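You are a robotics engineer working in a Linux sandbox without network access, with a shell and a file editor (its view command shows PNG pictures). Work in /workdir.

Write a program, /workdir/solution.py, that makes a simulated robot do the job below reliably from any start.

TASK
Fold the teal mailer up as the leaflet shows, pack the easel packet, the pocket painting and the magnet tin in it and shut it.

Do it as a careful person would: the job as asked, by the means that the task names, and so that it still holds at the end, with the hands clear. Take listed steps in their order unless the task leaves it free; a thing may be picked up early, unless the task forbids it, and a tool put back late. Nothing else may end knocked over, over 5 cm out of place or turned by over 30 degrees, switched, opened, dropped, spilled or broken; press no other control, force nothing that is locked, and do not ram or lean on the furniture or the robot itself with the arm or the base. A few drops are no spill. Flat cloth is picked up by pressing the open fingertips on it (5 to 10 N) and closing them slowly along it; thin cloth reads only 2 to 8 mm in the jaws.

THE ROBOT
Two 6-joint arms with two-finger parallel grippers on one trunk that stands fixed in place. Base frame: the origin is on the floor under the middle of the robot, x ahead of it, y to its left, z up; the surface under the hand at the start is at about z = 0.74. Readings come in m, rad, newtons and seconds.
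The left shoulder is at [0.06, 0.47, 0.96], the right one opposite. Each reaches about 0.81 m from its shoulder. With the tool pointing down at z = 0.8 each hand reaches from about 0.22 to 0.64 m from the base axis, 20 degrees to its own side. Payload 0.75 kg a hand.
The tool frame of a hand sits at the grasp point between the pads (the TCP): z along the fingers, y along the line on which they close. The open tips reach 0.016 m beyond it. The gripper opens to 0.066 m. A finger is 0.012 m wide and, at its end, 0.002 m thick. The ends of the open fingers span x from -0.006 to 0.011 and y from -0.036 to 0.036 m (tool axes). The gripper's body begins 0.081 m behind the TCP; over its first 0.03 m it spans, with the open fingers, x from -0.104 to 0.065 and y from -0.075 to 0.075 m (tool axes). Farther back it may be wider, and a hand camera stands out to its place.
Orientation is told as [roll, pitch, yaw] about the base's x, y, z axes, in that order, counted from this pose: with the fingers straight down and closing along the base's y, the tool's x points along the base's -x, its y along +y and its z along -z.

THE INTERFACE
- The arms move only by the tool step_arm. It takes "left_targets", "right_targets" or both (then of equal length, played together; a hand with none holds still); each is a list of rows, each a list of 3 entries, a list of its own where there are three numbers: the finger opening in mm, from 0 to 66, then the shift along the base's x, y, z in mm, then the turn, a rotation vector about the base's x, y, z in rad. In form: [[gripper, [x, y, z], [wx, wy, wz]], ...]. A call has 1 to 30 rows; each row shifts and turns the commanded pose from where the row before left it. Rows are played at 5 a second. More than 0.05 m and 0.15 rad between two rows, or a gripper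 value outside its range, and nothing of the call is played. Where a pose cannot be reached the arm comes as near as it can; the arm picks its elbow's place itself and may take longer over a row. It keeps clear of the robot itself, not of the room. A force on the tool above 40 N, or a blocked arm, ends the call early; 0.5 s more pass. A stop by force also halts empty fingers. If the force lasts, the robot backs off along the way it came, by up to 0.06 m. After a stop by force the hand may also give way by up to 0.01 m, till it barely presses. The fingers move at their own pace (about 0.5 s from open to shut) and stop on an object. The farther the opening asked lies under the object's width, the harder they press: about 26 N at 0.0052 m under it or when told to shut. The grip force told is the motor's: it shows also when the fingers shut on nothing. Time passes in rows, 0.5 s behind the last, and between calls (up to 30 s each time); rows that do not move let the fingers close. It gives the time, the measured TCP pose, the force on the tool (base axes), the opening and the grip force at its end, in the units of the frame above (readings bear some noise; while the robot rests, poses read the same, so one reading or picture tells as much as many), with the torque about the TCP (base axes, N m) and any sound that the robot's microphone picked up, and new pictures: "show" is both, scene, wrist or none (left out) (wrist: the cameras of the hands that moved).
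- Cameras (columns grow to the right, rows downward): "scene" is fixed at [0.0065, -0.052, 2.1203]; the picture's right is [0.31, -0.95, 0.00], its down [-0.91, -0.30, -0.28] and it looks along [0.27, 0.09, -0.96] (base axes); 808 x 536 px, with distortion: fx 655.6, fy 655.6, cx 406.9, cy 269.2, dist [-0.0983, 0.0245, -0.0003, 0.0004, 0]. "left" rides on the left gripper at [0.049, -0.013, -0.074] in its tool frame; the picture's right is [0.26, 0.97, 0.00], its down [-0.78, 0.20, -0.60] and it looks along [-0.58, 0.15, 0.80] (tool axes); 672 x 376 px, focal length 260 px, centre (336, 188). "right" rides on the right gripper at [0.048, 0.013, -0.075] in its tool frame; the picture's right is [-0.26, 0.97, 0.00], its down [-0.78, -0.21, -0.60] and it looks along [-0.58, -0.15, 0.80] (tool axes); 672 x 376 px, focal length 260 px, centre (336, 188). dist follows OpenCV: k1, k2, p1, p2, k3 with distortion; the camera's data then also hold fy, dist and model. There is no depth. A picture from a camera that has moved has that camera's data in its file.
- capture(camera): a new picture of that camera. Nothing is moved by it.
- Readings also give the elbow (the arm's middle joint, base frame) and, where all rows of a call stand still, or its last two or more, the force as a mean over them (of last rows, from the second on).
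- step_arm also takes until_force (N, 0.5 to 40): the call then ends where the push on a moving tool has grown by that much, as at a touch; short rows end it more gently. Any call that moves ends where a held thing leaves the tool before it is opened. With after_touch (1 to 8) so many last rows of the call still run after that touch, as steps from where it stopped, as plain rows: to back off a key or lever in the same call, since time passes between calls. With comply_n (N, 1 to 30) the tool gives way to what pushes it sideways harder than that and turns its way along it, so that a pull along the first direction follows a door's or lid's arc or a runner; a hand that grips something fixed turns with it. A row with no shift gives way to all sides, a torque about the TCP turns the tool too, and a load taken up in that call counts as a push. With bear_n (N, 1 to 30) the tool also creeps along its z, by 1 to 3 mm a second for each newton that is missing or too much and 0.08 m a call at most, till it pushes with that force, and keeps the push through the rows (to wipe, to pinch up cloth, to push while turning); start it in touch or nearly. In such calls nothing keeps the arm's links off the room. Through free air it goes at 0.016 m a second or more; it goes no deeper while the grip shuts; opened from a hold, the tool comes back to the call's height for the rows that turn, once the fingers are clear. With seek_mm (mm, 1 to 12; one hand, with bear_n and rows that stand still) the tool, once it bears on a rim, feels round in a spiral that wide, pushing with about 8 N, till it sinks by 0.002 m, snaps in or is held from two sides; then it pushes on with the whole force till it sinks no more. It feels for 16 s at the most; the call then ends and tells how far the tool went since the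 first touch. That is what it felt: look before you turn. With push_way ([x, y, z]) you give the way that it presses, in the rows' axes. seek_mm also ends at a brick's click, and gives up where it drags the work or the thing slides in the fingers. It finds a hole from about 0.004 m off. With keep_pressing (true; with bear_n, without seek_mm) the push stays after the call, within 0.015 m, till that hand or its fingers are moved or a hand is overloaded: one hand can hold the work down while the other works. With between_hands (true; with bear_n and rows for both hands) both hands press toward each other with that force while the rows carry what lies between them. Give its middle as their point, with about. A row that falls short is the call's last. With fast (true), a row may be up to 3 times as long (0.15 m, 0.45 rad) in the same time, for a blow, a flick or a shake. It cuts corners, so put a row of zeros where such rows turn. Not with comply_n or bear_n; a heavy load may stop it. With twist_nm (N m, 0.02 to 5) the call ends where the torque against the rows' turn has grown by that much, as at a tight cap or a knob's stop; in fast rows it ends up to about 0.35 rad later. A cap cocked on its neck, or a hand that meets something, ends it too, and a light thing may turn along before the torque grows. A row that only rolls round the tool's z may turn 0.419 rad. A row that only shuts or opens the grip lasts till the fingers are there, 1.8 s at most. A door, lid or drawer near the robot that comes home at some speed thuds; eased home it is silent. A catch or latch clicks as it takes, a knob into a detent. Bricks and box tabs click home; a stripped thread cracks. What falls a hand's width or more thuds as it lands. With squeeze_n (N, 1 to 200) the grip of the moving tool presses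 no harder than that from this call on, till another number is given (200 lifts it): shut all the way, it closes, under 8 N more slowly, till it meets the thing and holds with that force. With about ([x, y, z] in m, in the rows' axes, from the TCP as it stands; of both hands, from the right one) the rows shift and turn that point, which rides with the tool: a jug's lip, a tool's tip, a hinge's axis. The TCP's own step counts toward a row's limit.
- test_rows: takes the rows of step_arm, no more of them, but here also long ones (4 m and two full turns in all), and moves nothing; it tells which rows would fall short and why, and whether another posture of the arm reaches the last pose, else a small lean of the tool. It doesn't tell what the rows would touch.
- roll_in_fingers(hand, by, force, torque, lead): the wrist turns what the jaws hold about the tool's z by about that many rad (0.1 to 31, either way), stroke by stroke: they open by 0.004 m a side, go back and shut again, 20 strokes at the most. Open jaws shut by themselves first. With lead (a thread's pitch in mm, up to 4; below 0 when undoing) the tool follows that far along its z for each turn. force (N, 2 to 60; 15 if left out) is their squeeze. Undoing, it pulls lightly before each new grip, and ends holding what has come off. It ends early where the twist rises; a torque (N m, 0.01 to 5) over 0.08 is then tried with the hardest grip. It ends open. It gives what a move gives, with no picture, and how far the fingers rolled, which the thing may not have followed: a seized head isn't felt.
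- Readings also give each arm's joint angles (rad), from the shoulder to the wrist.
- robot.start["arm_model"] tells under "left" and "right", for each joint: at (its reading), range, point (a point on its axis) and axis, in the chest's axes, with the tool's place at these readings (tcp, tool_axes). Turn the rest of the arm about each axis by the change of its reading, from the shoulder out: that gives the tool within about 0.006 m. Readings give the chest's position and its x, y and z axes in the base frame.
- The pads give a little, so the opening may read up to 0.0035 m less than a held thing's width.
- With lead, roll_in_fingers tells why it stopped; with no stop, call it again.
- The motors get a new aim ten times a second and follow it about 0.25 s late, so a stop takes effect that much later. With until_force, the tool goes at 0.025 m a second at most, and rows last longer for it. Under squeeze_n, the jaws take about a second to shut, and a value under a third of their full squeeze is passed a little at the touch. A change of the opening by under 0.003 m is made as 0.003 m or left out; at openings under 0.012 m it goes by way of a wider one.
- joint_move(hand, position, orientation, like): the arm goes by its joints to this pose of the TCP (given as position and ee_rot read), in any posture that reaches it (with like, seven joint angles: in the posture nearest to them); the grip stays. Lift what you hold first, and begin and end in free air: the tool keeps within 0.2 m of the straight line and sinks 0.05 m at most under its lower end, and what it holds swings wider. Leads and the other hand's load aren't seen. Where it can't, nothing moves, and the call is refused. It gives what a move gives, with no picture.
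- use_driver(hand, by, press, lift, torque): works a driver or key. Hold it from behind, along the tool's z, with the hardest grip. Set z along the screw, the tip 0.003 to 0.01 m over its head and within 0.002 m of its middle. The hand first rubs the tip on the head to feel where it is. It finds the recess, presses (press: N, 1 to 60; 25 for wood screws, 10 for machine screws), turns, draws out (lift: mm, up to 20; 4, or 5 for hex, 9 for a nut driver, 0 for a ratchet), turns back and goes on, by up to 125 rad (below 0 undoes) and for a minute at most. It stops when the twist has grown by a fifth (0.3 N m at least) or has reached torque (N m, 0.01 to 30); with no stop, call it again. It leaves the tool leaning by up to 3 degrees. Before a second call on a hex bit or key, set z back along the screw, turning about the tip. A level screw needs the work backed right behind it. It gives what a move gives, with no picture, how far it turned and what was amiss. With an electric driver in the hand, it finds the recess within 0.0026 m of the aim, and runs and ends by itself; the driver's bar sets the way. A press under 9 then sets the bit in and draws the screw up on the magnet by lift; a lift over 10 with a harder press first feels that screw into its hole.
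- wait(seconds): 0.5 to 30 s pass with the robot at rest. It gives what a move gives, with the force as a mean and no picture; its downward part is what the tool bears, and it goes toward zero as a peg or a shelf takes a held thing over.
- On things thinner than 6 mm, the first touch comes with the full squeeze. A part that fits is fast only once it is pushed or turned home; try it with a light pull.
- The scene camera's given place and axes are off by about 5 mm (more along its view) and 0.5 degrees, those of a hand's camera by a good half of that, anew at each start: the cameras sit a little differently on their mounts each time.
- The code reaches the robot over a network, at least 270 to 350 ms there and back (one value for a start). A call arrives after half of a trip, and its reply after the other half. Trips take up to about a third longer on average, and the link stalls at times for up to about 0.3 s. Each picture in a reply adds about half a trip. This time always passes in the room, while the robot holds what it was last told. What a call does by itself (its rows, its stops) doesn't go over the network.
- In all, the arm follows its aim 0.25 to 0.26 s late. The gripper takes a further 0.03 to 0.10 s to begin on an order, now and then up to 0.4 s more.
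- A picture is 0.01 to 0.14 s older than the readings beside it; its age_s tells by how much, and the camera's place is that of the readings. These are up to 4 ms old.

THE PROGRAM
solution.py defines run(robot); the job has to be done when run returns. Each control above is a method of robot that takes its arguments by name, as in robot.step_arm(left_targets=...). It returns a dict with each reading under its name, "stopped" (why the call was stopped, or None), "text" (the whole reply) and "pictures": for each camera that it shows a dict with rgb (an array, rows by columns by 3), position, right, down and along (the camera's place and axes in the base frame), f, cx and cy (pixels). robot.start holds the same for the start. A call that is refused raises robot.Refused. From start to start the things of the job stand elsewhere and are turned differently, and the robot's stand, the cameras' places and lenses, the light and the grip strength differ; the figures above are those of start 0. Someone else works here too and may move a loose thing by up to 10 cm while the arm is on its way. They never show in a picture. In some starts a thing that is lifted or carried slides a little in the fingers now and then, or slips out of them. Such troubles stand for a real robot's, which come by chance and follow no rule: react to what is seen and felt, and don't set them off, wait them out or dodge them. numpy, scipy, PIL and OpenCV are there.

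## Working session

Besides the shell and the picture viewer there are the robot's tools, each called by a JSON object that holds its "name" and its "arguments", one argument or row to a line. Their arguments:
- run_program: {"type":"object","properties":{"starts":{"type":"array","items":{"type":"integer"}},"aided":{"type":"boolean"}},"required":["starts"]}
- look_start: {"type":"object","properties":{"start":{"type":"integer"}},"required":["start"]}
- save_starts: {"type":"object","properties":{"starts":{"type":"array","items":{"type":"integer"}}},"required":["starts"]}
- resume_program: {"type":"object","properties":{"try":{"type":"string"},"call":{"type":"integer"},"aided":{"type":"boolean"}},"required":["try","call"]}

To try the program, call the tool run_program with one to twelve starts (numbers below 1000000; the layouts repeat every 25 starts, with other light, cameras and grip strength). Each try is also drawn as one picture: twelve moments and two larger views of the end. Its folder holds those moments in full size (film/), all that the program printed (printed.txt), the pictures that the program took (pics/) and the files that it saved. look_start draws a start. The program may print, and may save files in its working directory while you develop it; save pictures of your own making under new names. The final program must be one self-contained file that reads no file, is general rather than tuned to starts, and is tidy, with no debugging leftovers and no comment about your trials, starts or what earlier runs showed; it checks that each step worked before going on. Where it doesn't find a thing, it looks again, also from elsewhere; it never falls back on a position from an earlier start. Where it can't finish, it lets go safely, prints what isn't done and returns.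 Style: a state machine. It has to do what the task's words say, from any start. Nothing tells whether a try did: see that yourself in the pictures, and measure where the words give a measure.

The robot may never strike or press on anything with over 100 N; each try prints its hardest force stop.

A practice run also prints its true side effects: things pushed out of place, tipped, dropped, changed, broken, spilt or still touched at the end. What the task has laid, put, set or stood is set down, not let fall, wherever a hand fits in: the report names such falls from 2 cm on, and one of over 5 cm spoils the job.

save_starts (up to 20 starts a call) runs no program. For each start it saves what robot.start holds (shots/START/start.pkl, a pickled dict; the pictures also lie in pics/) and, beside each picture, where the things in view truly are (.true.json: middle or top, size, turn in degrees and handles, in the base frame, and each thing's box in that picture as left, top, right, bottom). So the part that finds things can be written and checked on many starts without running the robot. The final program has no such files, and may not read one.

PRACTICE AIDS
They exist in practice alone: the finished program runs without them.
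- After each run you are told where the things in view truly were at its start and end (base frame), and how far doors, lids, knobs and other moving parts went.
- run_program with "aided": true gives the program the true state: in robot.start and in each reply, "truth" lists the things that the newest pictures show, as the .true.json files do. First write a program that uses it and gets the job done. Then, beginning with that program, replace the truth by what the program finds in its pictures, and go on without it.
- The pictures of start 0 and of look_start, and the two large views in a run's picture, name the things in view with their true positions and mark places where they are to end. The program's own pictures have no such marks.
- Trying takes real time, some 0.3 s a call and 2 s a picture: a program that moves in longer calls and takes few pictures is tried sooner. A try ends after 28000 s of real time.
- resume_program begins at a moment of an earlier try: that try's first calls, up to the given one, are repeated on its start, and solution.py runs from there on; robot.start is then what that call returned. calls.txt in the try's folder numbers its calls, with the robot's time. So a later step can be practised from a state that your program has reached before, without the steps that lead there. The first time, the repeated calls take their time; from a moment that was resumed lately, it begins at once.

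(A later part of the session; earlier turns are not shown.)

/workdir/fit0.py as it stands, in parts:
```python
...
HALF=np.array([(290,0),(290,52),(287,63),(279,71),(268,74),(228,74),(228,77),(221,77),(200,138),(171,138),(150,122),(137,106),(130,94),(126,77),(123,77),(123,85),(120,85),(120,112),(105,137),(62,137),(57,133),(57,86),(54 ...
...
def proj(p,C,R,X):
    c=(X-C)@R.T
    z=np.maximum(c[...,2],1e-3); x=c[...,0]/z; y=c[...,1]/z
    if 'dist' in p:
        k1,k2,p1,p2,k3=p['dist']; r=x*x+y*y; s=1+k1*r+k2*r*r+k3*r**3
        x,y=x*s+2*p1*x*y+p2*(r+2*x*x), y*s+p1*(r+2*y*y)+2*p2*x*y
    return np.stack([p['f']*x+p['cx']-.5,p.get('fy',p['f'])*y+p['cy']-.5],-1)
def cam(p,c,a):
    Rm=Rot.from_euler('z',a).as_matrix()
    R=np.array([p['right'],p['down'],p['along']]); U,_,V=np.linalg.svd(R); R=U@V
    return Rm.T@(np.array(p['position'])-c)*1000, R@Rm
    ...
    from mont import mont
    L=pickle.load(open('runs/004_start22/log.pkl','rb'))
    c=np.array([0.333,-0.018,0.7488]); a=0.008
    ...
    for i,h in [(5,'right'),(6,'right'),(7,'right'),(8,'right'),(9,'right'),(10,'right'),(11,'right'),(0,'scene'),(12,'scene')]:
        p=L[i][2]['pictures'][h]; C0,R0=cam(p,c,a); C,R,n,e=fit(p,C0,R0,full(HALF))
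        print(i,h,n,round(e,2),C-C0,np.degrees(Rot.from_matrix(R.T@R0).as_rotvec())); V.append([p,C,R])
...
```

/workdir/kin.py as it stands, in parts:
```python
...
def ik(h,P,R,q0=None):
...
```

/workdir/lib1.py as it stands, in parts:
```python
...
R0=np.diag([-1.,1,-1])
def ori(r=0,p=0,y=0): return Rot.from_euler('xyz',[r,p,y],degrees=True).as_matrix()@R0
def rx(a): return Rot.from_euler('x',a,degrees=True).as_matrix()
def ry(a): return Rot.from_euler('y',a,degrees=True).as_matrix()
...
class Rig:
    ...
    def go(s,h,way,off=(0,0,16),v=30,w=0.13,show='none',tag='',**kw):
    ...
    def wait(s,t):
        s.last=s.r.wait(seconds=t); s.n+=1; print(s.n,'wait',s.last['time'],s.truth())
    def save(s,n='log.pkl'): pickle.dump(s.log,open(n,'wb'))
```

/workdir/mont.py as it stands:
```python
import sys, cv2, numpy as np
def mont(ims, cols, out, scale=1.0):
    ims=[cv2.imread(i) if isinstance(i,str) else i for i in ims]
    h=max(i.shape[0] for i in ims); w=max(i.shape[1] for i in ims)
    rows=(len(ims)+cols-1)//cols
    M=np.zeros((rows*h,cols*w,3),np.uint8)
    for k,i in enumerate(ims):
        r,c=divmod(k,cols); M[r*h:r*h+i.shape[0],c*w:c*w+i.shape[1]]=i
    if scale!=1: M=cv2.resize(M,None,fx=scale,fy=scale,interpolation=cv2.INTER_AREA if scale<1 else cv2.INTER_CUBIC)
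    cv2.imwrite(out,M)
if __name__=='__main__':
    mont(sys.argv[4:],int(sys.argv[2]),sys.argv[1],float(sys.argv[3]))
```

```bash
cd /workdir; cat $(ls -d runs/* | tail -1)/printed.txt
```

```text
1  r t 2.1 cmd [   0. -260.  150.] is [   2.2 -260.3  157.8] F [0.3, 0.6, 1.2] g66.0 | M[0. 0. 1.] 0.0 0  
2  l t 5.3 cmd [ 0. 45. 25.] is [ 1.8 48.4 29.1] F [0.6, -1.2, 1.2] g50.0 | M[0. 0. 1.] 0.0 0  
3  l t 6.3 cmd [ 0. 45. 10.] is [ 0.8 47.6 13.8] F [0.1, 0.8, 2.4] g50.0 | M[0. 0. 1.] 0.0 0  
4  l t 7.5 cmd [ 0. 45.  5.] is [ 0.7 47.3  8.2] F [-0.2, 1.1, 2.9] g50.0 | M[0. 0. 1.] 0.0 0  
5  l t 8.5 cmd [ 0. 45.  0.] is [ 1.  46.6  8. ] F [-2.0, 4.3, 11.8] g50.2 | M[ 0. -1.  1.] 1.0 0  
6  l t 9.6 cmd [ 0. 45. -5.] is [ 1.1 45.7  8.1] F [-2.6, 7.0, 18.1] g50.4 | M[ 1. -1.  1.] 1.0 0  
7  l t 10.6 cmd [  0.  45. -10.] is [ 1.4 45.2  8.2] F [-5.3, 10.6, 24.0] g50.5 | M[ 1. -2.  1.] 1.0 0  
8  r t 12.2 cmd [   0. -260.   25.] is [   0.9 -261.8   30.8] F [-0.5, -0.6, 2.3] g66.0 | M[ 1. -2.  1.] 1.0 0  
9  r t 13.2 cmd [   0. -260.   10.] is [   0.4 -261.2   16.2] F [0.3, -0.1, 2.5] g66.0 | M[ 1. -2.  1.] 1.0 0  
10  r t 14.2 cmd [   0. -260.    5.] is [   0.2 -260.9   11.1] F [0.6, -1.0, 2.8] g66.0 | M[ 1. -2.  1.] 1.0 0  
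11  r t 15.3 cmd [   0. -260.    0.] is [  -0.4 -261.1    5.8] F [0.0, -0.9, 3.0] g66.0 | M[ 1. -2.  1.] 1.0 0  
12  r t 16.3 cmd [   0. -260.   -5.] is [  -0.6 -260.9    2. ] F [-0.8, -0.5, 1.6] g66.0 | M[ 1. -2.  1.] 1.0 0  
13  r t 17.3 cmd [   0. -260.   -8.] is [  -0.5 -260.8    0.6] F [-1.4, -1.8, 8.0] g65.5 | M[ 1. -2.  1.] 1.0 0  
14  r t 19.3 cmd [   0. -245.   -5.] is [   0.6 -251.5    0.7] F [-2.5, -7.0, 8.5] g65.9 | M[ 1. -2.  1.] 1.0 0  
15  r t 20.7 cmd [   0. -240.   -5.] is [  -1.7 -243.9    0.7] F [-2.5, -1.4, 1.2] g66.0 | M[ 1. -2.  1.] 1.0 0  
16  r t 21.9 cmd [   0. -235.   -5.] is [  -1.3 -238.9    0.7] F [-2.8, -3.1, 2.7] g65.9 | M[ 1. -2.  1.] 1.0 0  
17  r t 23.2 cmd [   0. -230.   -5.] is [   0.1 -234.9    0.8] F [-2.6, -4.9, 4.9] g65.9 | M[ 1. -2.  1.] 1.0 0  
18  r t 24.4 cmd [   0. -225.   -5.] is [   3.1 -234.9    1.1] F [-1.3, -7.9, 7.9] g66.0 | M[ 1. -2.  1.] 1.0 0  
19  r t 25.6 cmd [   0. -220.   -5.] is [   7.1 -234.7    0.9] F [-2.8, -13.0, 10.0] g66.0 | M[ 1. -2.  1.] 1.0 0  
20  r t 27.0 cmd [   0.  -219.9   -0.4] is [   6.3 -234.8    0.9] F [-0.2, -11.7, 6.3] g66.0 | M[ 1. -2.  1.] 1.0 0  
21  r t 28.2 cmd [   0.  -219.7    4.2] is [   3.6 -234.7    0.9] F [2.6, -10.4, -3.4] g66.0 | M[ 1. -2.  1.] 1.0 0  
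22  r t 29.5 cmd [   0.  -219.3    8.8] is [   3.2 -234.7    4.9] F [1.3, -9.4, -5.2] g66.0 | M[ 1. -2.  1.] 1.0 0 RI=1 RT=1 RO=1  
23  r t 30.7 cmd [   0.  -218.4   15.6] is [   3.8 -233.7   12.3] F [1.2, -8.7, -2.8] g66.0 | M[ 1. -2.  1.] 1.0 0 RI=5 RT=4  
24  r t 31.9 cmd [   0.  -217.1   22.4] is [   4. -232.   20.] F [1.7, -8.6, -3.0] g66.0 | M[ 1. -2.  1.] 1.0 0 RI=7 RT=7  
25  r t 33.7 cmd [   0.  -214.9   31.4] is [   4.1 -228.8   29.5] F [1.9, -7.5, -1.4] g66.0 | M[ 1. -2.  1.] 1.0 0 RI=11 RT=11  
26  r t 35.1 cmd [   0.  -212.    40.1] is [   3.9 -224.    39.1] F [2.2, -5.8, -2.9] g66.0 | M[ 1. -2.  1.] 1.0 0 RI=16 RT=15  
27  r t 36.5 cmd [   0.  -207.6   50.8] is [   3.4 -218.5   48.9] F [1.6, -4.4, -1.9] g66.0 | M[ 1. -2.  1.] 0.0 0 RI=18 RT=18 RO=2  
28  r t 38.0 cmd [   0.  -202.3   61. ] is [   3.2 -212.2   59. ] F [1.9, -2.9, -2.7] g66.0 | M[ 1. -2.  1.] 0.0 0 RI=21 RT=21 RO=4  
29  r t 40.3 cmd [   0.  -189.1   79.8] is [  -4.3 -191.9   76.7] F [-0.3, -0.8, -3.6] g66.0 | M[ 1. -3.  1.] 0.0 0 RI=4 RT=4  
30  r t 42.3 cmd [   0.  -172.8   96.1] is [  -3.2 -177.2   92.2] F [0.4, -0.6, -2.8] g66.0 | M[ 1. -3.  1.] 0.0 0 RT=4 RI=4  
31  r t 44.3 cmd [   0. -260.  130.] is [   1.  -257.7  132. ] F [3.3, 1.5, -2.2] g66.0 | M[ 1. -3.  1.] 0.0 0 RI=4  
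32 wait 46.5 M[ 1. -3.  1.] 0.0 0 RI=4 
33 wait 52.3 M[ 2. -3.  1.] 0.0 0 RI=4 
34 wait 73.1 M[ 2. -4.  1.] 0.0 0 RI=4 
```

```bash
cd /workdir
cat lib1.py - > solution.py <<'E'
def run(robot):
    g=Rig(robot,[333,-18,749])
    g.go('right',([0,-260,100],ori(0),66),show='wrist')
    for o in (50,34,20):
        g.go('right',[(None,None,o)]*3,show='wrist')
    P,R=g.cmd['right']
    for x in (-110,-130,-140,-150,-160,-170,-180,-200,-240):
        rows=[[20,(np.array([x,-100,160])-P).tolist(),[0,0,0]]]+[[20,[0,0,-5],[0,0,0]]]*29
        print(x,robot.test_rows(right_targets=rows)['text'][:330].replace('\n',' '))
    g.go('left',[([25,65,100],rx(-40),0),([25,65,20],None,None)])
    for z in (5,-3): g.go('left',([25,65,z],None,None))
    o=(-3,0,16); Y=-50
    g.go('right',[([-125,Y,100],ori(0),20),([-136,Y,20],None,None)],o)
    for z in (0,-7): g.go('right',([-136,Y,z],None,None),o)
    for x in (-125,-117): g.go('right',([x,Y,-4],None,None),o,v=3)
    arc=lambda a,r:[-54-r*np.cos(np.radians(a))-2,Y,r*np.sin(np.radians(a))+2]
    g.go('right',[(arc(a,61),None,None) for a in (5,10,15,20)],o)
    g.go('right',[(arc(a,61),None,None) for a in (25,30,35,40,45)],o,show='both')
    g.go('right',[([-135,Y,45],None,None)],o)
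    g.go('right',[([-135,Y,12],None,None),([-85,Y,12],None,None)],o)
    for x in (-75,-60,-50,-42,-34):
        g.go('right',[([x,Y,45],None,None)],o,v=10)
        g.go('right',[([-110,Y,45],None,None)],o,v=10)
    g.wait(2); g.wait(10)
    g.go('right',[([-110,Y,100],None,None)],o,show='both')
    g.save()
E
```

```text
(no output)
```

{"name": "run_program", "arguments": {
  "starts": [22],
  "aided": true
}}

```text
start 22: the program crashed; ended at 13 s after 14 calls; force stops 0; side effects: none; picture: runs/006_start22/film.png
truly, at the start (base frame, m): teal mailer middle [0.333, -0.018, 0.75], turned -90.0 degrees; easel packet middle [0.39, -0.38, 0.757], turned 93.0 degrees; teal mailer inside top [0.337, -0.018, 0.752], turned -90.0 degrees; pocket painting middle [0.419, 0.272, 0.757], turned -141.0 degrees; magnet tin middle [0.556, 0.252, 0.757], turned -159.0 degrees; teal mailer right wall top middle [0.334, -0.179, 0.75], turned to -0.0 degrees (shut 90.0, open 0.0); teal mailer right outer wall middle [0.334, -0.141, 0.75], turned to 0.0 degrees (shut 90.0, open 0.0); teal mailer right inner wall middle [0.335, -0.216, 0.75], turned to -0.0 degrees (shut 90.0, open 0.0); teal mailer right back ear middle [0.421, -0.126, 0.75], turned to 0.0 degrees (shut 90.0, open 0.0); teal mailer right front ear middle [0.247, -0.128, 0.75], turned to -0.0 degrees (shut 90.0, open 0.0); teal mailer right lid wing middle [0.509, -0.119, 0.75], turned to 0.0 degrees (shut 90.0, open 0.0); teal mailer back wall middle [0.422, -0.017, 0.75], turned to -0.0 degrees (shut 90.0, open 0.0); packing board middle [0.413, -0.017, 0.744], turned -90.0 degrees; teal mailer left inner wall middle [0.331, 0.18, 0.75], turned to -0.0 degrees (shut 90.0, open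 0.0); teal mailer left wall top middle [0.332, 0.143, 0.75], turned to -0.0 degrees (shut 90.0, open 0.0); teal mailer left outer wall middle [0.332, 0.105, 0.75], turned to 0.0 degrees (shut 90.0, open 0.0)
truly, at the end (base frame, m): teal mailer middle [0.333, -0.018, 0.75], turned -90.0 degrees; easel packet middle [0.39, -0.38, 0.757], turned 93.0 degrees; teal mailer inside top [0.337, -0.018, 0.752], turned -90.0 degrees; pocket painting middle [0.419, 0.272, 0.757], turned -141.0 degrees; magnet tin middle [0.556, 0.252, 0.757], turned -159.0 degrees; teal mailer right inner wall middle [0.335, -0.216, 0.75], turned to -0.0 degrees (shut 90.0, open 0.0); teal mailer right wall top middle [0.334, -0.179, 0.75], turned to -0.0 degrees (shut 90.0, open 0.0); teal mailer right outer wall middle [0.334, -0.141, 0.75], turned to 0.0 degrees (shut 90.0, open 0.0); teal mailer right back ear middle [0.421, -0.126, 0.75], turned to 0.0 degrees (shut 90.0, open 0.0); teal mailer left inner wall middle [0.331, 0.18, 0.75], turned to -0.0 degrees (shut 90.0, open 0.0); teal mailer left wall top middle [0.332, 0.143, 0.75], turned to -0.0 degrees (shut 90.0, open 0.0); teal mailer left outer wall middle [0.332, 0.105, 0.75], turned to 0.0 degrees (shut 90.0, open 0.0); teal mailer left back ear middle [0.419, 0.091, 0.75], turned to 0.0 degrees (shut 90.0, open 0.0); teal mailer right lid wing middle [0.509, -0.119, 0.75], turned to 0.0 degrees (shut 90.0, open 0.0); teal mailer left lid wing middle [0.507, 0.086, 0.75], turned to 0.0 degrees (shut 90.0, open 0.0); teal mailer left front ear middle [0.245, 0.09, 0.75], turned to -0.0 degrees (shut 90.0, open 0.0)
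truly, parts that move: teal mailer right wall top turns from 90 (shut) to 0 (open) degrees: -0 at the start, -0 to -0 on the way, -0 at the end; teal mailer right outer wall turns from 90 (shut) to 0 (open) degrees: 0 at the start, 0 to 0 on the way, 0 at the end; teal mailer right inner wall turns from 90 (shut) to 0 (open) degrees: -0 at the start, -0 to -0 on the way, -0 at the end; teal mailer right back ear turns from 90 (shut) to 0 (open) degrees: 0 at the start, 0 to 0 on the way, 0 at the end; teal mailer right front ear turns from 90 (shut) to 0 (open) degrees: -0 at the start, -0 to -0 on the way, -0 at the end; teal mailer right lid wing turns from 90 (shut) to 0 (open) degrees: 0 at the start, 0 to 0 on the way, 0 at the end; teal mailer back wall turns from 90 (shut) to 0 (open) degrees: -0 at the start, -0 to -0 on the way, -0 at the end; teal mailer left inner wall turns from 90 (shut) to 0 (open) degrees: -0 at the start, -0 to -0 on the way, -0 at the end
)
-170 right hand would fall short: row 15, 16, 17, 18, 19, 20, 21, 22, 23, 24, 25, 26, 27, 28, 29, 30 (row 15: the arm would meet the robot's body; short by 0.005 m and 0.0 rad; no clear posture reaches the last pose from here)
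-180 right hand would fall short: row 15, 16, 17, 18, 19, 20, 21, 22, 23, 24, 25, 26, 27, 28, 29, 30 (row 15: the arm would meet the robot's body; short by 0.005 m and 0.0 rad; no clear posture reaches the last pose from here)
-200 right hand would fall short: row 15, 16, 17, 18, 19, 20, 21, 22, 23, 24, 25, 26, 27, 28, 29, 30 (row 15: the arm would meet the robot's body; short by 0.005 m and 0.0 rad; no clear posture reaches the last pose from here)
-240 right hand would fall short: row 15, 16, 17, 18, 19, 20, 21, 22, 23, 24, 25, 26, 27, 28, 29, 30 (row 15: the arm would meet the robot's body; short by 0.005 m and 0.0 rad; no clear posture reaches the last pose from here)
time: 12.6
left_position: [0.382, 0.1811, 0.9867]
left_ee_rot: [-0.103, 0.703, -0.293]
left_force: [-8.1, 4.8, -0.8]
left_moment: [0.05, -0.13, 0.06]
left_finger_gap: 0.0
left_gripper_force: 25.9
left_joint angles: [0.597, 0.737, 0.0, 0.85, 0.363, 2.182, 0.452]
left_elbow: [0.2631, 0.3319, 1.1422]
left hand out of reach, approached as far as the arm can: row 7 (row 7: joint 5 at its end (1 is at the shoulder); short by 0.011 m and 0.122 rad)
right_position: [0.331, -0.2801, 0.8671]
right_ee_rot: [-0.002, 0.003, 0.005]
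right_force: [2.9, 1.6, -1.3]
right_moment: [0.01, 0.09, 0.01]
right_finger_gap: 0.02
right_gripper_force: 0.1
right_joint angles: [0.611, 0.119, 0.0, 2.112, 0.002, 0.916, 0.604]
right_elbow: [0.1379, -0.4161, 1.2509]
left joints allow a turn about the tool's z of: [3.491, -2.618]
chest position: [-0.0001, 0.0001, 0.96]
chest axes: [[1.0, 0.0, 0.0], [0.0, 1.0, 0.0], [0.0, 0.0, 1.0]]
Traceback (most recent call last):
  File "solution.py", line 55, in run
    g.go('left',[([25,65,100],rx(-40),0),([25,65,20],None,None)])
    ~~~~^^^^^^^^^^^^^^^^^^^^^^^^^^^^^^^^^^^^^^^^^^^^^^^^^^^^^^^^^
  File "solution.py", line 36, in go
    if 'out of reach' in s.last['text']: print(s.last['text']); s.save(); raise SystemError('reach')
                                                                          ^^^^^^^^^^^^^^^^^^^^^^^^^^
SystemError: reach
```

```bash
cd /workdir; head -24 $(ls -d runs/* | tail -1)/printed.txt
```

```text
1  r t 1.9 cmd [   0. -260.  100.] is [  -1.3 -260.3  102. ] F [3.3, 3.1, -2.1] g66.0 | M[0. 0. 1.] 0.0 0  
2  r t 3.7 cmd [   0. -260.  100.] is [  -1.2 -260.7  101.6] F [3.0, 3.0, -1.3] g50.0 | M[0. 0. 1.] 0.0 0  
3  r t 5.5 cmd [   0. -260.  100.] is [  -2.4 -261.4  101.6] F [1.1, 1.0, -1.1] g34.0 | M[0. 0. 1.] 0.0 0  
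4  r t 7.3 cmd [   0. -260.  100.] is [  -2.1 -261.9  101.7] F [2.5, 2.1, -1.4] g20.0 | M[0. 0. 1.] 0.0 0  
-110 every row is in reach
-130 right hand would fall short: row 27, 28, 29, 30 (row 27: the arm would meet the robot's body; short by 0.004 m and 0.0 rad; no clear posture reaches the last pose from here; it does with the tool turned by [-0.192, 0.192, 0.0] rad about the base axes)
-140 right hand would fall short: row 23, 24, 25, 26, 27, 28, 29, 30 (row 23: the arm would meet the robot's body; short by 0.005 m and 0.0 rad; no clear posture reaches the last pose from here; it does with the tool turned by [0.0, 0.262, 0.0] rad about the base axes)
-150 right hand would fall short: row 15, 16, 17, 18, 19, 20, 21, 22, 23, 24, 25, 26, 27, 28, 29, 30 (row 15: the arm would meet the robot's body; short by 0.005 m and 0.0 rad; no clear posture reaches the last pose from here)
-160 right hand would fall short: row 15, 16, 17, 18, 19, 20, 21, 22, 23, 24, 25, 26, 27, 28, 29, 30 (row 15: the arm would meet the robot's body; short by 0.005 m and 0.0 rad; no clear posture reaches the last pose from here)
-170 right hand would fall short: row 15, 16, 17, 18, 19, 20, 21, 22, 23, 24, 25, 26, 27, 28, 29, 30 (row 15: the arm would meet the robot's body; short by 0.005 m and 0.0 rad; no clear posture reaches the last pose from here)
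-180 right hand would fall short: row 15, 16, 17, 18, 19, 20, 21, 22, 23, 24, 25, 26, 27, 28, 29, 30 (row 15: the arm would meet the robot's body; short by 0.005 m and 0.0 rad; no clear posture reaches the last pose from here)
-200 right hand would fall short: row 15, 16, 17, 18, 19, 20, 21, 22, 23, 24, 25, 26, 27, 28, 29, 30 (row 15: the arm would meet the robot's body; short by 0.005 m and 0.0 rad; no clear posture reaches the last pose from here)
-240 right hand would fall short: row 15, 16, 17, 18, 19, 20, 21, 22, 23, 24, 25, 26, 27, 28, 29, 30 (row 15: the arm would meet the robot's body; short by 0.005 m and 0.0 rad; no clear posture reaches the last pose from here)
time: 12.6
left_position: [0.382, 0.1811, 0.9867]
left_ee_rot: [-0.103, 0.703, -0.293]
left_force: [-8.1, 4.8, -0.8]
left_moment: [0.05, -0.13, 0.06]
left_finger_gap: 0.0
left_gripper_force: 25.9
left_joint angles: [0.597, 0.737, 0.0, 0.85, 0.363, 2.182, 0.452]
left_elbow: [0.2631, 0.3319, 1.1422]
left hand out of reach, approached as far as the arm can: row 7 (row 7: joint 5 at its end (1 is at the shoulder); short by 0.011 m and 0.122 rad)
right_position: [0.331, -0.2801, 0.8671]
```

```bash
cd /workdir; python3 - <<'E'
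s=open('solution.py').read()
a=s.index("    g.go('right',([0,-260,100]"); b=s.index("    g.go('left',[([25,65,100]")
s=s[:a]+s[b:]
open('solution.py','w').write(s.replace('rx(-40)','ori(-40)'))
E
```

```text
(no output)
```

{"name": "run_program", "arguments": {
  "starts": [22],
  "aided": true
}}

```text
start 22: the program crashed; ended at 8 s after 4 calls; force stops 0; side effects: order box is still touched; picture: runs/007_start22/film.png
truly, at the start (base frame, m): teal mailer middle [0.333, -0.018, 0.75], turned -90.0 degrees; easel packet middle [0.39, -0.38, 0.757], turned 93.0 degrees; teal mailer inside top [0.337, -0.018, 0.752], turned -90.0 degrees; pocket painting middle [0.419, 0.272, 0.757], turned -141.0 degrees; magnet tin middle [0.556, 0.252, 0.757], turned -159.0 degrees; teal mailer right wall top middle [0.334, -0.179, 0.75], turned to -0.0 degrees (shut 90.0, open 0.0); teal mailer right outer wall middle [0.334, -0.141, 0.75], turned to 0.0 degrees (shut 90.0, open 0.0); teal mailer right inner wall middle [0.335, -0.216, 0.75], turned to -0.0 degrees (shut 90.0, open 0.0); teal mailer right back ear middle [0.421, -0.126, 0.75], turned to 0.0 degrees (shut 90.0, open 0.0); teal mailer right front ear middle [0.247, -0.128, 0.75], turned to -0.0 degrees (shut 90.0, open 0.0); teal mailer right lid wing middle [0.509, -0.119, 0.75], turned to 0.0 degrees (shut 90.0, open 0.0); teal mailer back wall middle [0.422, -0.017, 0.75], turned to -0.0 degrees (shut 90.0, open 0.0); packing board middle [0.413, -0.017, 0.744], turned -90.0 degrees; teal mailer left inner wall middle [0.331, 0.18, 0.75], turned to -0.0 degrees (shut 90.0, open 0.0); teal mailer left wall top middle [0.332, 0.143, 0.75], turned to -0.0 degrees (shut 90.0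, open 0.0); teal mailer left outer wall middle [0.332, 0.105, 0.75], turned to 0.0 degrees (shut 90.0, open 0.0)
truly, at the end (base frame, m): teal mailer middle [0.334, -0.019, 0.75], turned -89.0 degrees; easel packet middle [0.39, -0.38, 0.757], turned 93.0 degrees; pocket painting middle [0.419, 0.272, 0.757], turned -141.0 degrees; magnet tin middle [0.556, 0.252, 0.757], turned -159.0 degrees; teal mailer left outer wall middle [0.332, 0.104, 0.75], turned to 0.0 degrees (shut 90.0, open 0.0); teal mailer left back ear middle [0.42, 0.091, 0.75], turned to 0.0 degrees (shut 90.0, open 0.0); teal mailer front wall middle [0.245, -0.02, 0.75], turned to 0.0 degrees (shut 90.0, open 0.0); teal mailer left wall top middle [0.332, 0.142, 0.75], turned to -0.0 degrees (shut 90.0, open 0.0); teal mailer right front ear middle [0.247, -0.129, 0.75], turned to 0.0 degrees (shut 90.0, open 0.0); packing board middle [0.413, -0.017, 0.744], turned -90.0 degrees; teal mailer back wall middle [0.422, -0.018, 0.75], turned to 0.0 degrees (shut 90.0, open 0.0); teal mailer left inner wall middle [0.332, 0.179, 0.75], turned to -0.0 degrees (shut 90.0, open 0.0); teal mailer left front ear middle [0.245, 0.089, 0.75], turned to 0.0 degrees (shut 90.0, open 0.0); teal mailer left lid wing middle [0.508, 0.085, 0.75], turned to 0.0 degrees (shut 90.0, open 0.0); teal mailer right outer wall middle [0.335, -0.142, 0.75], turned to 0.0 degrees (shut 90.0, open 0.0); teal mailer lid middle [0.509, -0.017, 0.75], turned to -0.0 degrees (shut 90.0, open 0.0)
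truly, parts that move: teal mailer right wall top turns from 90 (shut) to 0 (open) degrees: -0 at the start, -0 to -0 on the way, -0 at the end; teal mailer right outer wall turns from 90 (shut) to 0 (open) degrees: 0 at the start, 0 to 0 on the way, 0 at the end; teal mailer right inner wall turns from 90 (shut) to 0 (open) degrees: -0 at the start, -0 to -0 on the way, -0 at the end; teal mailer right back ear turns from 90 (shut) to 0 (open) degrees: 0 at the start, 0 to 0 on the way, 0 at the end; teal mailer right front ear turns from 90 (shut) to 0 (open) degrees: -0 at the start, -0 to -0 on the way, 0 at the end; teal mailer right lid wing turns from 90 (shut) to 0 (open) degrees: 0 at the start, 0 to 0 on the way, 0 at the end; teal mailer back wall turns from 90 (shut) to 0 (open) degrees: -0 at the start, -0 to -0 on the way, 0 at the end; teal mailer left inner wall turns from 90 (shut) to 0 (open) degrees: -0 at the start, -0 to -0 on the way, -0 at the end
1  l t 3.2 cmd [25. 65. 20.] is [24.2 67.2 23.5] F [0.3, -0.4, 1.6] g0.0 | M[0. 0. 1.] 0.0 0  
2  l t 4.2 cmd [25. 65.  5.] is [22.7 68.4  7.5] F [0.0, 0.5, 1.6] g0.0 | M[0. 0. 1.] 0.0 0  
3  l t 5.2 cmd [25. 65. -3.] is [22.3 68.8  1.3] F [-2.7, 4.4, 6.9] g0.0 | M[ 0. -1.  1.] 1.0 0  
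time: 8.3
left_position: [0.3552, 0.0609, 0.7625]
left_ee_rot: [-0.705, -0.002, 0.014]
left_force: [-2.1, 3.1, 6.5]
left_moment: [0.02, 0.05, 0.03]
left_finger_gap: 0.0
left_gripper_force: 25.2
left_joint angles: [0.763, 0.665, 0.0, 1.861, 1.421, 0.485, -0.492]
left_elbow: [0.2279, 0.3102, 1.159]
right_position: [0.1991, -0.0701, 0.7978]
right_ee_rot: [0.002, -0.012, -0.003]
right_force: [0.8, 0.6, 2.4]
right_moment: [-0.04, 0.09, 0.01]
right_finger_gap: 0.02
right_gripper_force: 0.0
right_joint angles: [1.241, 0.499, 0.0, 1.789, -0.014, 0.848, 1.255]
right_elbow: [0.123, -0.2849, 1.1951]
right hand out of reach, approached as far as the arm can: row 11 (row 11: the arm would meet the robot's body; short by 0.008 m and 0.0 rad)
right joints allow a turn about the tool's z of: [0.0, 0.0]
chest position: [-0.0002, 0.0001, 0.96]
chest axes: [[1.0, 0.0, 0.0001], [0.0, 1.0, 0.0], [-0.0001, 0.0, 1.0]]
Traceback (most recent call last):
  File "solution.py", line 51, in run
    g.go('right',[([-125,Y,100],ori(0),20),([-136,Y,20],None,None)],o)
    ~~~~^^^^^^^^^^^^^^^^^^^^^^^^^^^^^^^^^^^^^^^^^^^^^^^^^^^^^^^^^^^^^^
  File "solution.py", line 36, in go
    if 'out of reach' in s.last['text']: print(s.last['text']); s.save(); raise SystemError('reach')
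                                                                          ^^^^^^^^^^^^^^^^^^^^^^^^^^
SystemError: reach
```

```bash
cd /workdir; head -5 $(ls -d runs/* | tail -1)/printed.txt
```

```text
1  l t 3.2 cmd [25. 65. 20.] is [24.2 67.2 23.5] F [0.3, -0.4, 1.6] g0.0 | M[0. 0. 1.] 0.0 0  
2  l t 4.2 cmd [25. 65.  5.] is [22.7 68.4  7.5] F [0.0, 0.5, 1.6] g0.0 | M[0. 0. 1.] 0.0 0  
3  l t 5.2 cmd [25. 65. -3.] is [22.3 68.8  1.3] F [-2.7, 4.4, 6.9] g0.0 | M[ 0. -1.  1.] 1.0 0  
time: 8.3
left_position: [0.3552, 0.0609, 0.7625]
```

```bash
cd /workdir; python3 - <<'E'
s=open('solution.py').read()
a=s.index("def run(")
b=s[a:].replace("'left'","'XX'").replace("'right'","'left'").replace("'XX'","'right'").replace('[333,-18,749]','[382,135,749]').replace('25,65','25,-65').replace('ori(-40)','ori(45)').replace('Y=-50','Y=50')
open('solution.py','w').write(s[:a]+b)
E
cat > t.py <<'E'
from fit0 import *
from mont import mont
from lib1 import R0
L=pickle.load(open('runs/004_start22/log.pkl','rb'))
ims=[]
for i,ax,off in ((16,0,0),(13,1,0),(15,1,0)):
    r=L[i][2]; p=r['pictures']['left']; C,R=cam(p,np.zeros(3),0)
    P=np.array(r['right_position'])*1000; T=Rot.from_euler('xyz',r['right_ee_rot']).as_matrix()@R0
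    S=2.5
    u,v=np.meshgrid(np.arange(-140 if ax==0 else -100,100,1/S),np.arange(-260,40,1/S))
    X=P+u[...,None]*T[:,ax]+v[...,None]*T[:,2]+off*T[:,1-ax]
    m=proj(p,C,R,X).astype(np.float32)
    im=cv2.remap(p['rgb'][...,::-1],m[...,0],m[...,1],cv2.INTER_CUBIC); im=(255*(im/255)**.6).astype(np.uint8)
    for a in range(-260,101,20):
        c=int((a-u[0,0])*S); cv2.line(im,(c,0),(c,2000),(255,120,0) if a else (0,0,255),1); cv2.putText(im,str(a),(c+2,12),0,.4,(0,0,255))
        c=int((a+260)*S); cv2.line(im,(0,c),(2000,c),(255,120,0) if a else (0,0,255),1); cv2.putText(im,str(a),(2,c-2),0,.4,(0,0,255))
    ims.append(im); print(T.T@(C-P))
cv2.imwrite('v/a.png',np.hstack(ims))
E
python3 t.py
```

```text
[ 14.4 249.1 -57.4]
[-249.1   12.9  -49.5]
[-248.1   12.9  -48.5]
```

{"name": "run_program", "arguments": {
  "starts": [1],
  "aided": true
}}

```text
start 1: the program ran to its end; ended at 56 s after 25 calls; force stops 0; side effects: order box is still touched; picture: runs/008_start1/film.png
truly, at the start (base frame, m): teal mailer middle [0.382, 0.135, 0.75], turned -91.0 degrees; easel packet middle [0.504, -0.222, 0.757], turned 175.0 degrees; teal mailer inside top [0.386, 0.135, 0.752], turned -91.0 degrees; pocket painting middle [0.497, 0.423, 0.757], turned -146.0 degrees; magnet tin middle [0.398, 0.412, 0.757], turned -54.0 degrees; teal mailer right front ear middle [0.293, 0.027, 0.75], turned to -0.0 degrees (shut 90.0, open 0.0); teal mailer right outer wall middle [0.38, 0.012, 0.75], turned to 0.0 degrees (shut 90.0, open 0.0); teal mailer right wall top middle [0.38, -0.026, 0.75], turned to -0.0 degrees (shut 90.0, open 0.0); teal mailer front wall middle [0.293, 0.136, 0.75], turned to 0.0 degrees (shut 90.0, open 0.0);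 teal mailer right inner wall middle [0.379, -0.063, 0.75], turned to -0.0 degrees (shut 90.0, open 0.0); teal mailer left inner wall middle [0.384, 0.333, 0.75], turned to -0.0 degrees (shut 90.0, open 0.0); teal mailer left wall top middle [0.384, 0.296, 0.75], turned to -0.0 degrees (shut 90.0, open 0.0); teal mailer right back ear middle [0.467, 0.025, 0.75], turned to 0.0 degrees (shut 90.0, open 0.0); teal mailer left outer wall middle [0.383, 0.258, 0.75], turned to 0.0 degrees (shut 90.0, open 0.0); packing board middle [0.462, 0.134, 0.744], turned -91.0 degrees; teal mailer back wall middle [0.47, 0.134, 0.75], turned to -0.0 degrees (shut 90.0, open 0.0)
truly, at the end (base frame, m): teal mailer middle [0.385, 0.137, 0.75], turned -92.0 degrees; easel packet middle [0.504, -0.222, 0.757], turned 175.0 degrees; teal mailer inside top [0.389, 0.137, 0.752], turned -92.0 degrees; pocket painting middle [0.497, 0.424, 0.757], turned -146.0 degrees; magnet tin middle [0.398, 0.412, 0.757], turned -54.0 degrees; teal mailer right outer wall middle [0.38, 0.014, 0.75], turned to 0.0 degrees (shut 90.0, open 0.0); teal mailer right back ear middle [0.467, 0.024, 0.75], turned to 0.0 degrees (shut 90.0, open 0.0); teal mailer right wall top middle [0.378, -0.024, 0.75], turned to -0.0 degrees (shut 90.0, open 0.0); packing board middle [0.462, 0.134, 0.744], turned -91.0 degrees; teal mailer back wall middle [0.474, 0.133, 0.75], turned to 0.0 degrees (shut 90.0, open 0.0); teal mailer right front ear middle [0.293, 0.032, 0.751], turned to 0.0 degrees (shut 90.0, open 0.0); teal mailer left front ear middle [0.303, 0.249, 0.751], turned to 0.0 degrees (shut 90.0, open 0.0); teal mailer front wall middle [0.297, 0.14, 0.751], turned to 0.1 degrees (shut 90.0, open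 0.0); teal mailer right inner wall middle [0.377, -0.061, 0.75], turned to -0.0 degrees (shut 90.0, open 0.0); teal mailer right lid wing middle [0.556, 0.027, 0.75], turned to 0.0 degrees (shut 90.0, open 0.0); teal mailer left outer wall middle [0.39, 0.26, 0.75], turned to -0.0 degrees (shut 90.0, open 0.0)
truly, parts that move: teal mailer right front ear turns from 90 (shut) to 0 (open) degrees: -0 at the start, -0 to -0 on the way, 0 at the end; teal mailer right outer wall turns from 90 (shut) to 0 (open) degrees: 0 at the start, 0 to 0 on the way, 0 at the end; teal mailer right wall top turns from 90 (shut) to 0 (open) degrees: -0 at the start, -0 to -0 on the way, -0 at the end; teal mailer front wall turns from 90 (shut) to 0 (open) degrees: 0 at the start, 0 to 0.1 on the way, 0.1 at the end; teal mailer right inner wall turns from 90 (shut) to 0 (open) degrees: -0 at the start, -0 to -0 on the way, -0 at the end; teal mailer left inner wall turns from 90 (shut) to 0 (open) degrees: -0 at the start, -0 to -0 on the way, -0 at the end; teal mailer left wall top turns from 90 (shut) to 0 (open) degrees: -0 at the start, -0 to -0 on the way, 0 at the end; teal mailer right back ear turns from 90 (shut) to 0 (open) degrees: 0 at the start, 0 to 0 on the way, 0 at the end
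, 2.3] g0.0 | M[0. 0. 1.] -1.0 0  
2  r t 3.7 cmd [ 25. -65.   5.] is [ 20.9 -69.4   6.3] F [-4.1, -4.7, 3.9] g0.0 | M[0. 0. 1.] -1.0 0  
3  r t 4.8 cmd [ 25. -65.  -3.] is [ 22.9 -66.1   6. ] F [-4.2, -6.0, 8.6] g0.0 | M[0. 0. 1.] -1.0 0  
4  l t 8.4 cmd [-136.   50.   20.] is [-131.6   50.4   25.6] F [1.5, -0.7, 1.7] g19.8 | M[0. 0. 1.] -1.0 0  
5  l t 9.4 cmd [-136.   50.    0.] is [-133.6   50.3    5.4] F [1.2, -0.4, 2.3] g19.8 | M[0. 0. 1.] -1.0 0  
6  l t 10.5 cmd [-136.   50.   -7.] is [-133.2   50.3    1.3] F [-1.5, 2.5, 13.7] g19.1 | M[0. 0. 1.] -1.0 0  
7  l t 12.1 cmd [-125.   50.   -4.] is [-131.9   50.     1.4] F [-6.8, 3.7, 14.0] g19.4 | M[0. 0. 1.] -1.0 0  
8  l t 13.5 cmd [-117.   50.   -4.] is [-126.1   49.1    1.3] F [-7.3, 3.0, 11.1] g19.6 | M[1. 1. 1.] -2.0 0  
9  l t 15.2 cmd [-113.3   50.    22.9] is [-118.3   56.5   17.3] F [-1.1, -0.4, -2.5] g19.8 | M[3. 1. 1.] -2.0 0  
10  l t 17.0 cmd [-99.1  50.   45.1] is [-104.4   57.    39.4] F [-1.0, 0.6, -2.3] g19.8 | M[3. 1. 1.] -2.0 0  
11  l t 18.6 cmd [-135.   50.   45.] is [-132.4   54.6   43.3] F [3.0, -3.7, -2.1] g19.8 | M[3. 1. 1.] -2.0 0  
12  l t 20.2 cmd [-85.  50.  12.] is [-86.9  56.3  14.3] F [-3.0, 3.7, 1.1] g19.8 | M[3. 1. 1.] -2.0 0  
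13  l t 21.8 cmd [-75.  50.  45.] is [-80.6  56.3  37.3] F [-1.1, 0.1, -4.1] g19.8 | M[3. 1. 1.] -2.0 0  
14  l t 23.4 cmd [-110.   50.   45.] is [-108.9   53.6   42.9] F [3.5, -2.9, -2.1] g19.8 | M[3. 1. 1.] -2.0 0  
15  l t 25.3 cmd [-60.  50.  45.] is [-63.1  53.6  46.4] F [-3.0, 3.2, 1.1] g19.8 | M[3. 1. 1.] -2.0 0  
16  l t 27.1 cmd [-110.   50.   45.] is [-108.5   54.1   42.4] F [3.1, -3.4, -2.7] g19.8 | M[3. 1. 1.] -2.0 0  
17  l t 29.1 cmd [-50.  50.  45.] is [-55.3  54.   44.7] F [-2.8, 3.3, 0.8] g19.8 | M[3. 1. 1.] -2.0 0  
18  l t 31.2 cmd [-110.   50.   45.] is [-108.8   53.7   42.4] F [3.4, -4.4, -2.8] g19.8 | M[3. 1. 1.] -2.0 0  
19  l t 33.4 cmd [-42.  50.  45.] is [-46.7  52.9  45.1] F [-3.7, 2.8, 0.6] g19.8 | M[3. 1. 1.] -2.0 0  
20  l t 35.6 cmd [-110.   50.   45.] is [-108.4   54.    41.8] F [3.8, -3.1, -2.0] g19.8 | M[3. 2. 1.] -2.0 0  
21  l t 38.1 cmd [-34.  50.  45.] is [-37.8  53.5  45.1] F [-2.4, 3.9, 1.0] g19.8 | M[3. 2. 1.] -2.0 0  
22  l t 40.5 cmd [-110.   50.   45.] is [-108.9   53.4   42.2] F [2.1, -3.6, -2.2] g19.8 | M[3. 2. 1.] -2.0 0  
23 wait 43.4 M[3. 2. 1.] -2.0 0 
24 wait 54.2 M[3. 2. 1.] -2.0 0 
25  l t 55.4 cmd [-110.   50.  100.] is [-112.2   58.3   92.1] F [-0.4, 0.7, -3.0] g19.8 | M[3. 2. 1.] -2.0 0
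```

View /workdir/v/a.png

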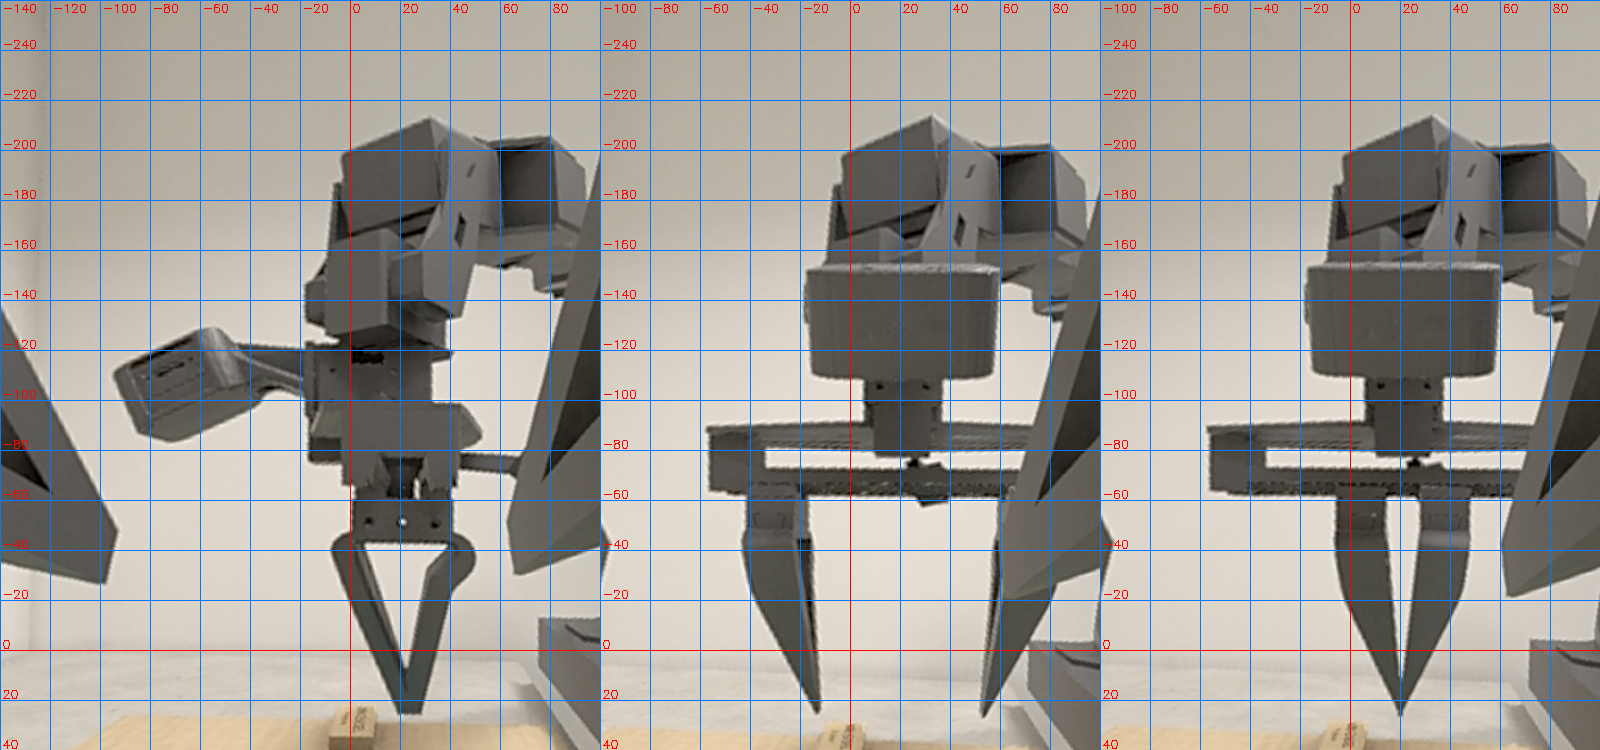

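```bash
cd /workdir
cat > gen.py <<'E'
from kin import *
from lib1 import ori,rx,ry,rz
rng=np.random.default_rng(1)
out=[]; q=None; prev=(np.array([.33,-.3,.95]),ori())
q=ik('right',*prev)[0]
while len(out)<26:
    near=len(out)%2==0
    p=np.array([rng.uniform(.27,.5),-rng.uniform(.05,.15) if near else -rng.uniform(.2,.3),rng.uniform(.82,.95)])
    R=rx(rng.uniform(-5,50))@ry(rng.uniform(-25,25))@ori(0,0,rng.uniform(-30,200))
    C=p+R@[.048,0,-.075]; d=R@[-.25,0,.97]; g=C+d*(.75-C[2])/d[2]
    if d[2]>-.55 or not(.28<g[0]<.55 and -.2<g[1]<.1): continue
    qq=q; ok=True; dr=Rot.from_matrix(R@prev[1].T).as_rotvec()
    if np.linalg.norm(dr)>1.6: continue
    for t in np.linspace(.1,1,10):
        q2,e=ik('right',prev[0]+(p-prev[0])*t,Rot.from_rotvec(dr*t).as_matrix()@prev[1],qq)
        if e>1e-4 or q2[3]<.65 or q2[5]<.35 or q2[5]>2.1 or abs(q2[6])>2.9: ok=False;break
        qq=q2
    if ok: q=qq; prev=(p,R); out.append((p*1000).round().tolist()+Rot.from_matrix(R).as_rotvec().round(3).tolist())
open('poses.txt','w').write('POSES='+repr(out)+'\n')
E
python3 gen.py; cat lib1.py poses.txt - > solution.py <<'E'
def run(robot):
    g=Rig(robot,[0,0,0]); M=np.diag([1.,-1,1]); o=(0,0,0)
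    g.truth=lambda:''
    g.go('left',([330,400,980],ori(),66),o,v=45)
    for h,m in (('right',np.eye(3)),('left',M)):
        g.go(h,(m@[330,-300,950],ori(),66),o,v=45)
        for p in POSES:
            g.go(h,(m@p[:3],m@Rot.from_rotvec(p[3:]).as_matrix()@m,66),o,show='wrist',tag=h,w=.145)
        g.go(h,(m@[330,-400,980],ori(),66),o,v=45,show='scene')
    g.save()
    print('\n'*2000)
E
```

```text
(no output)
```

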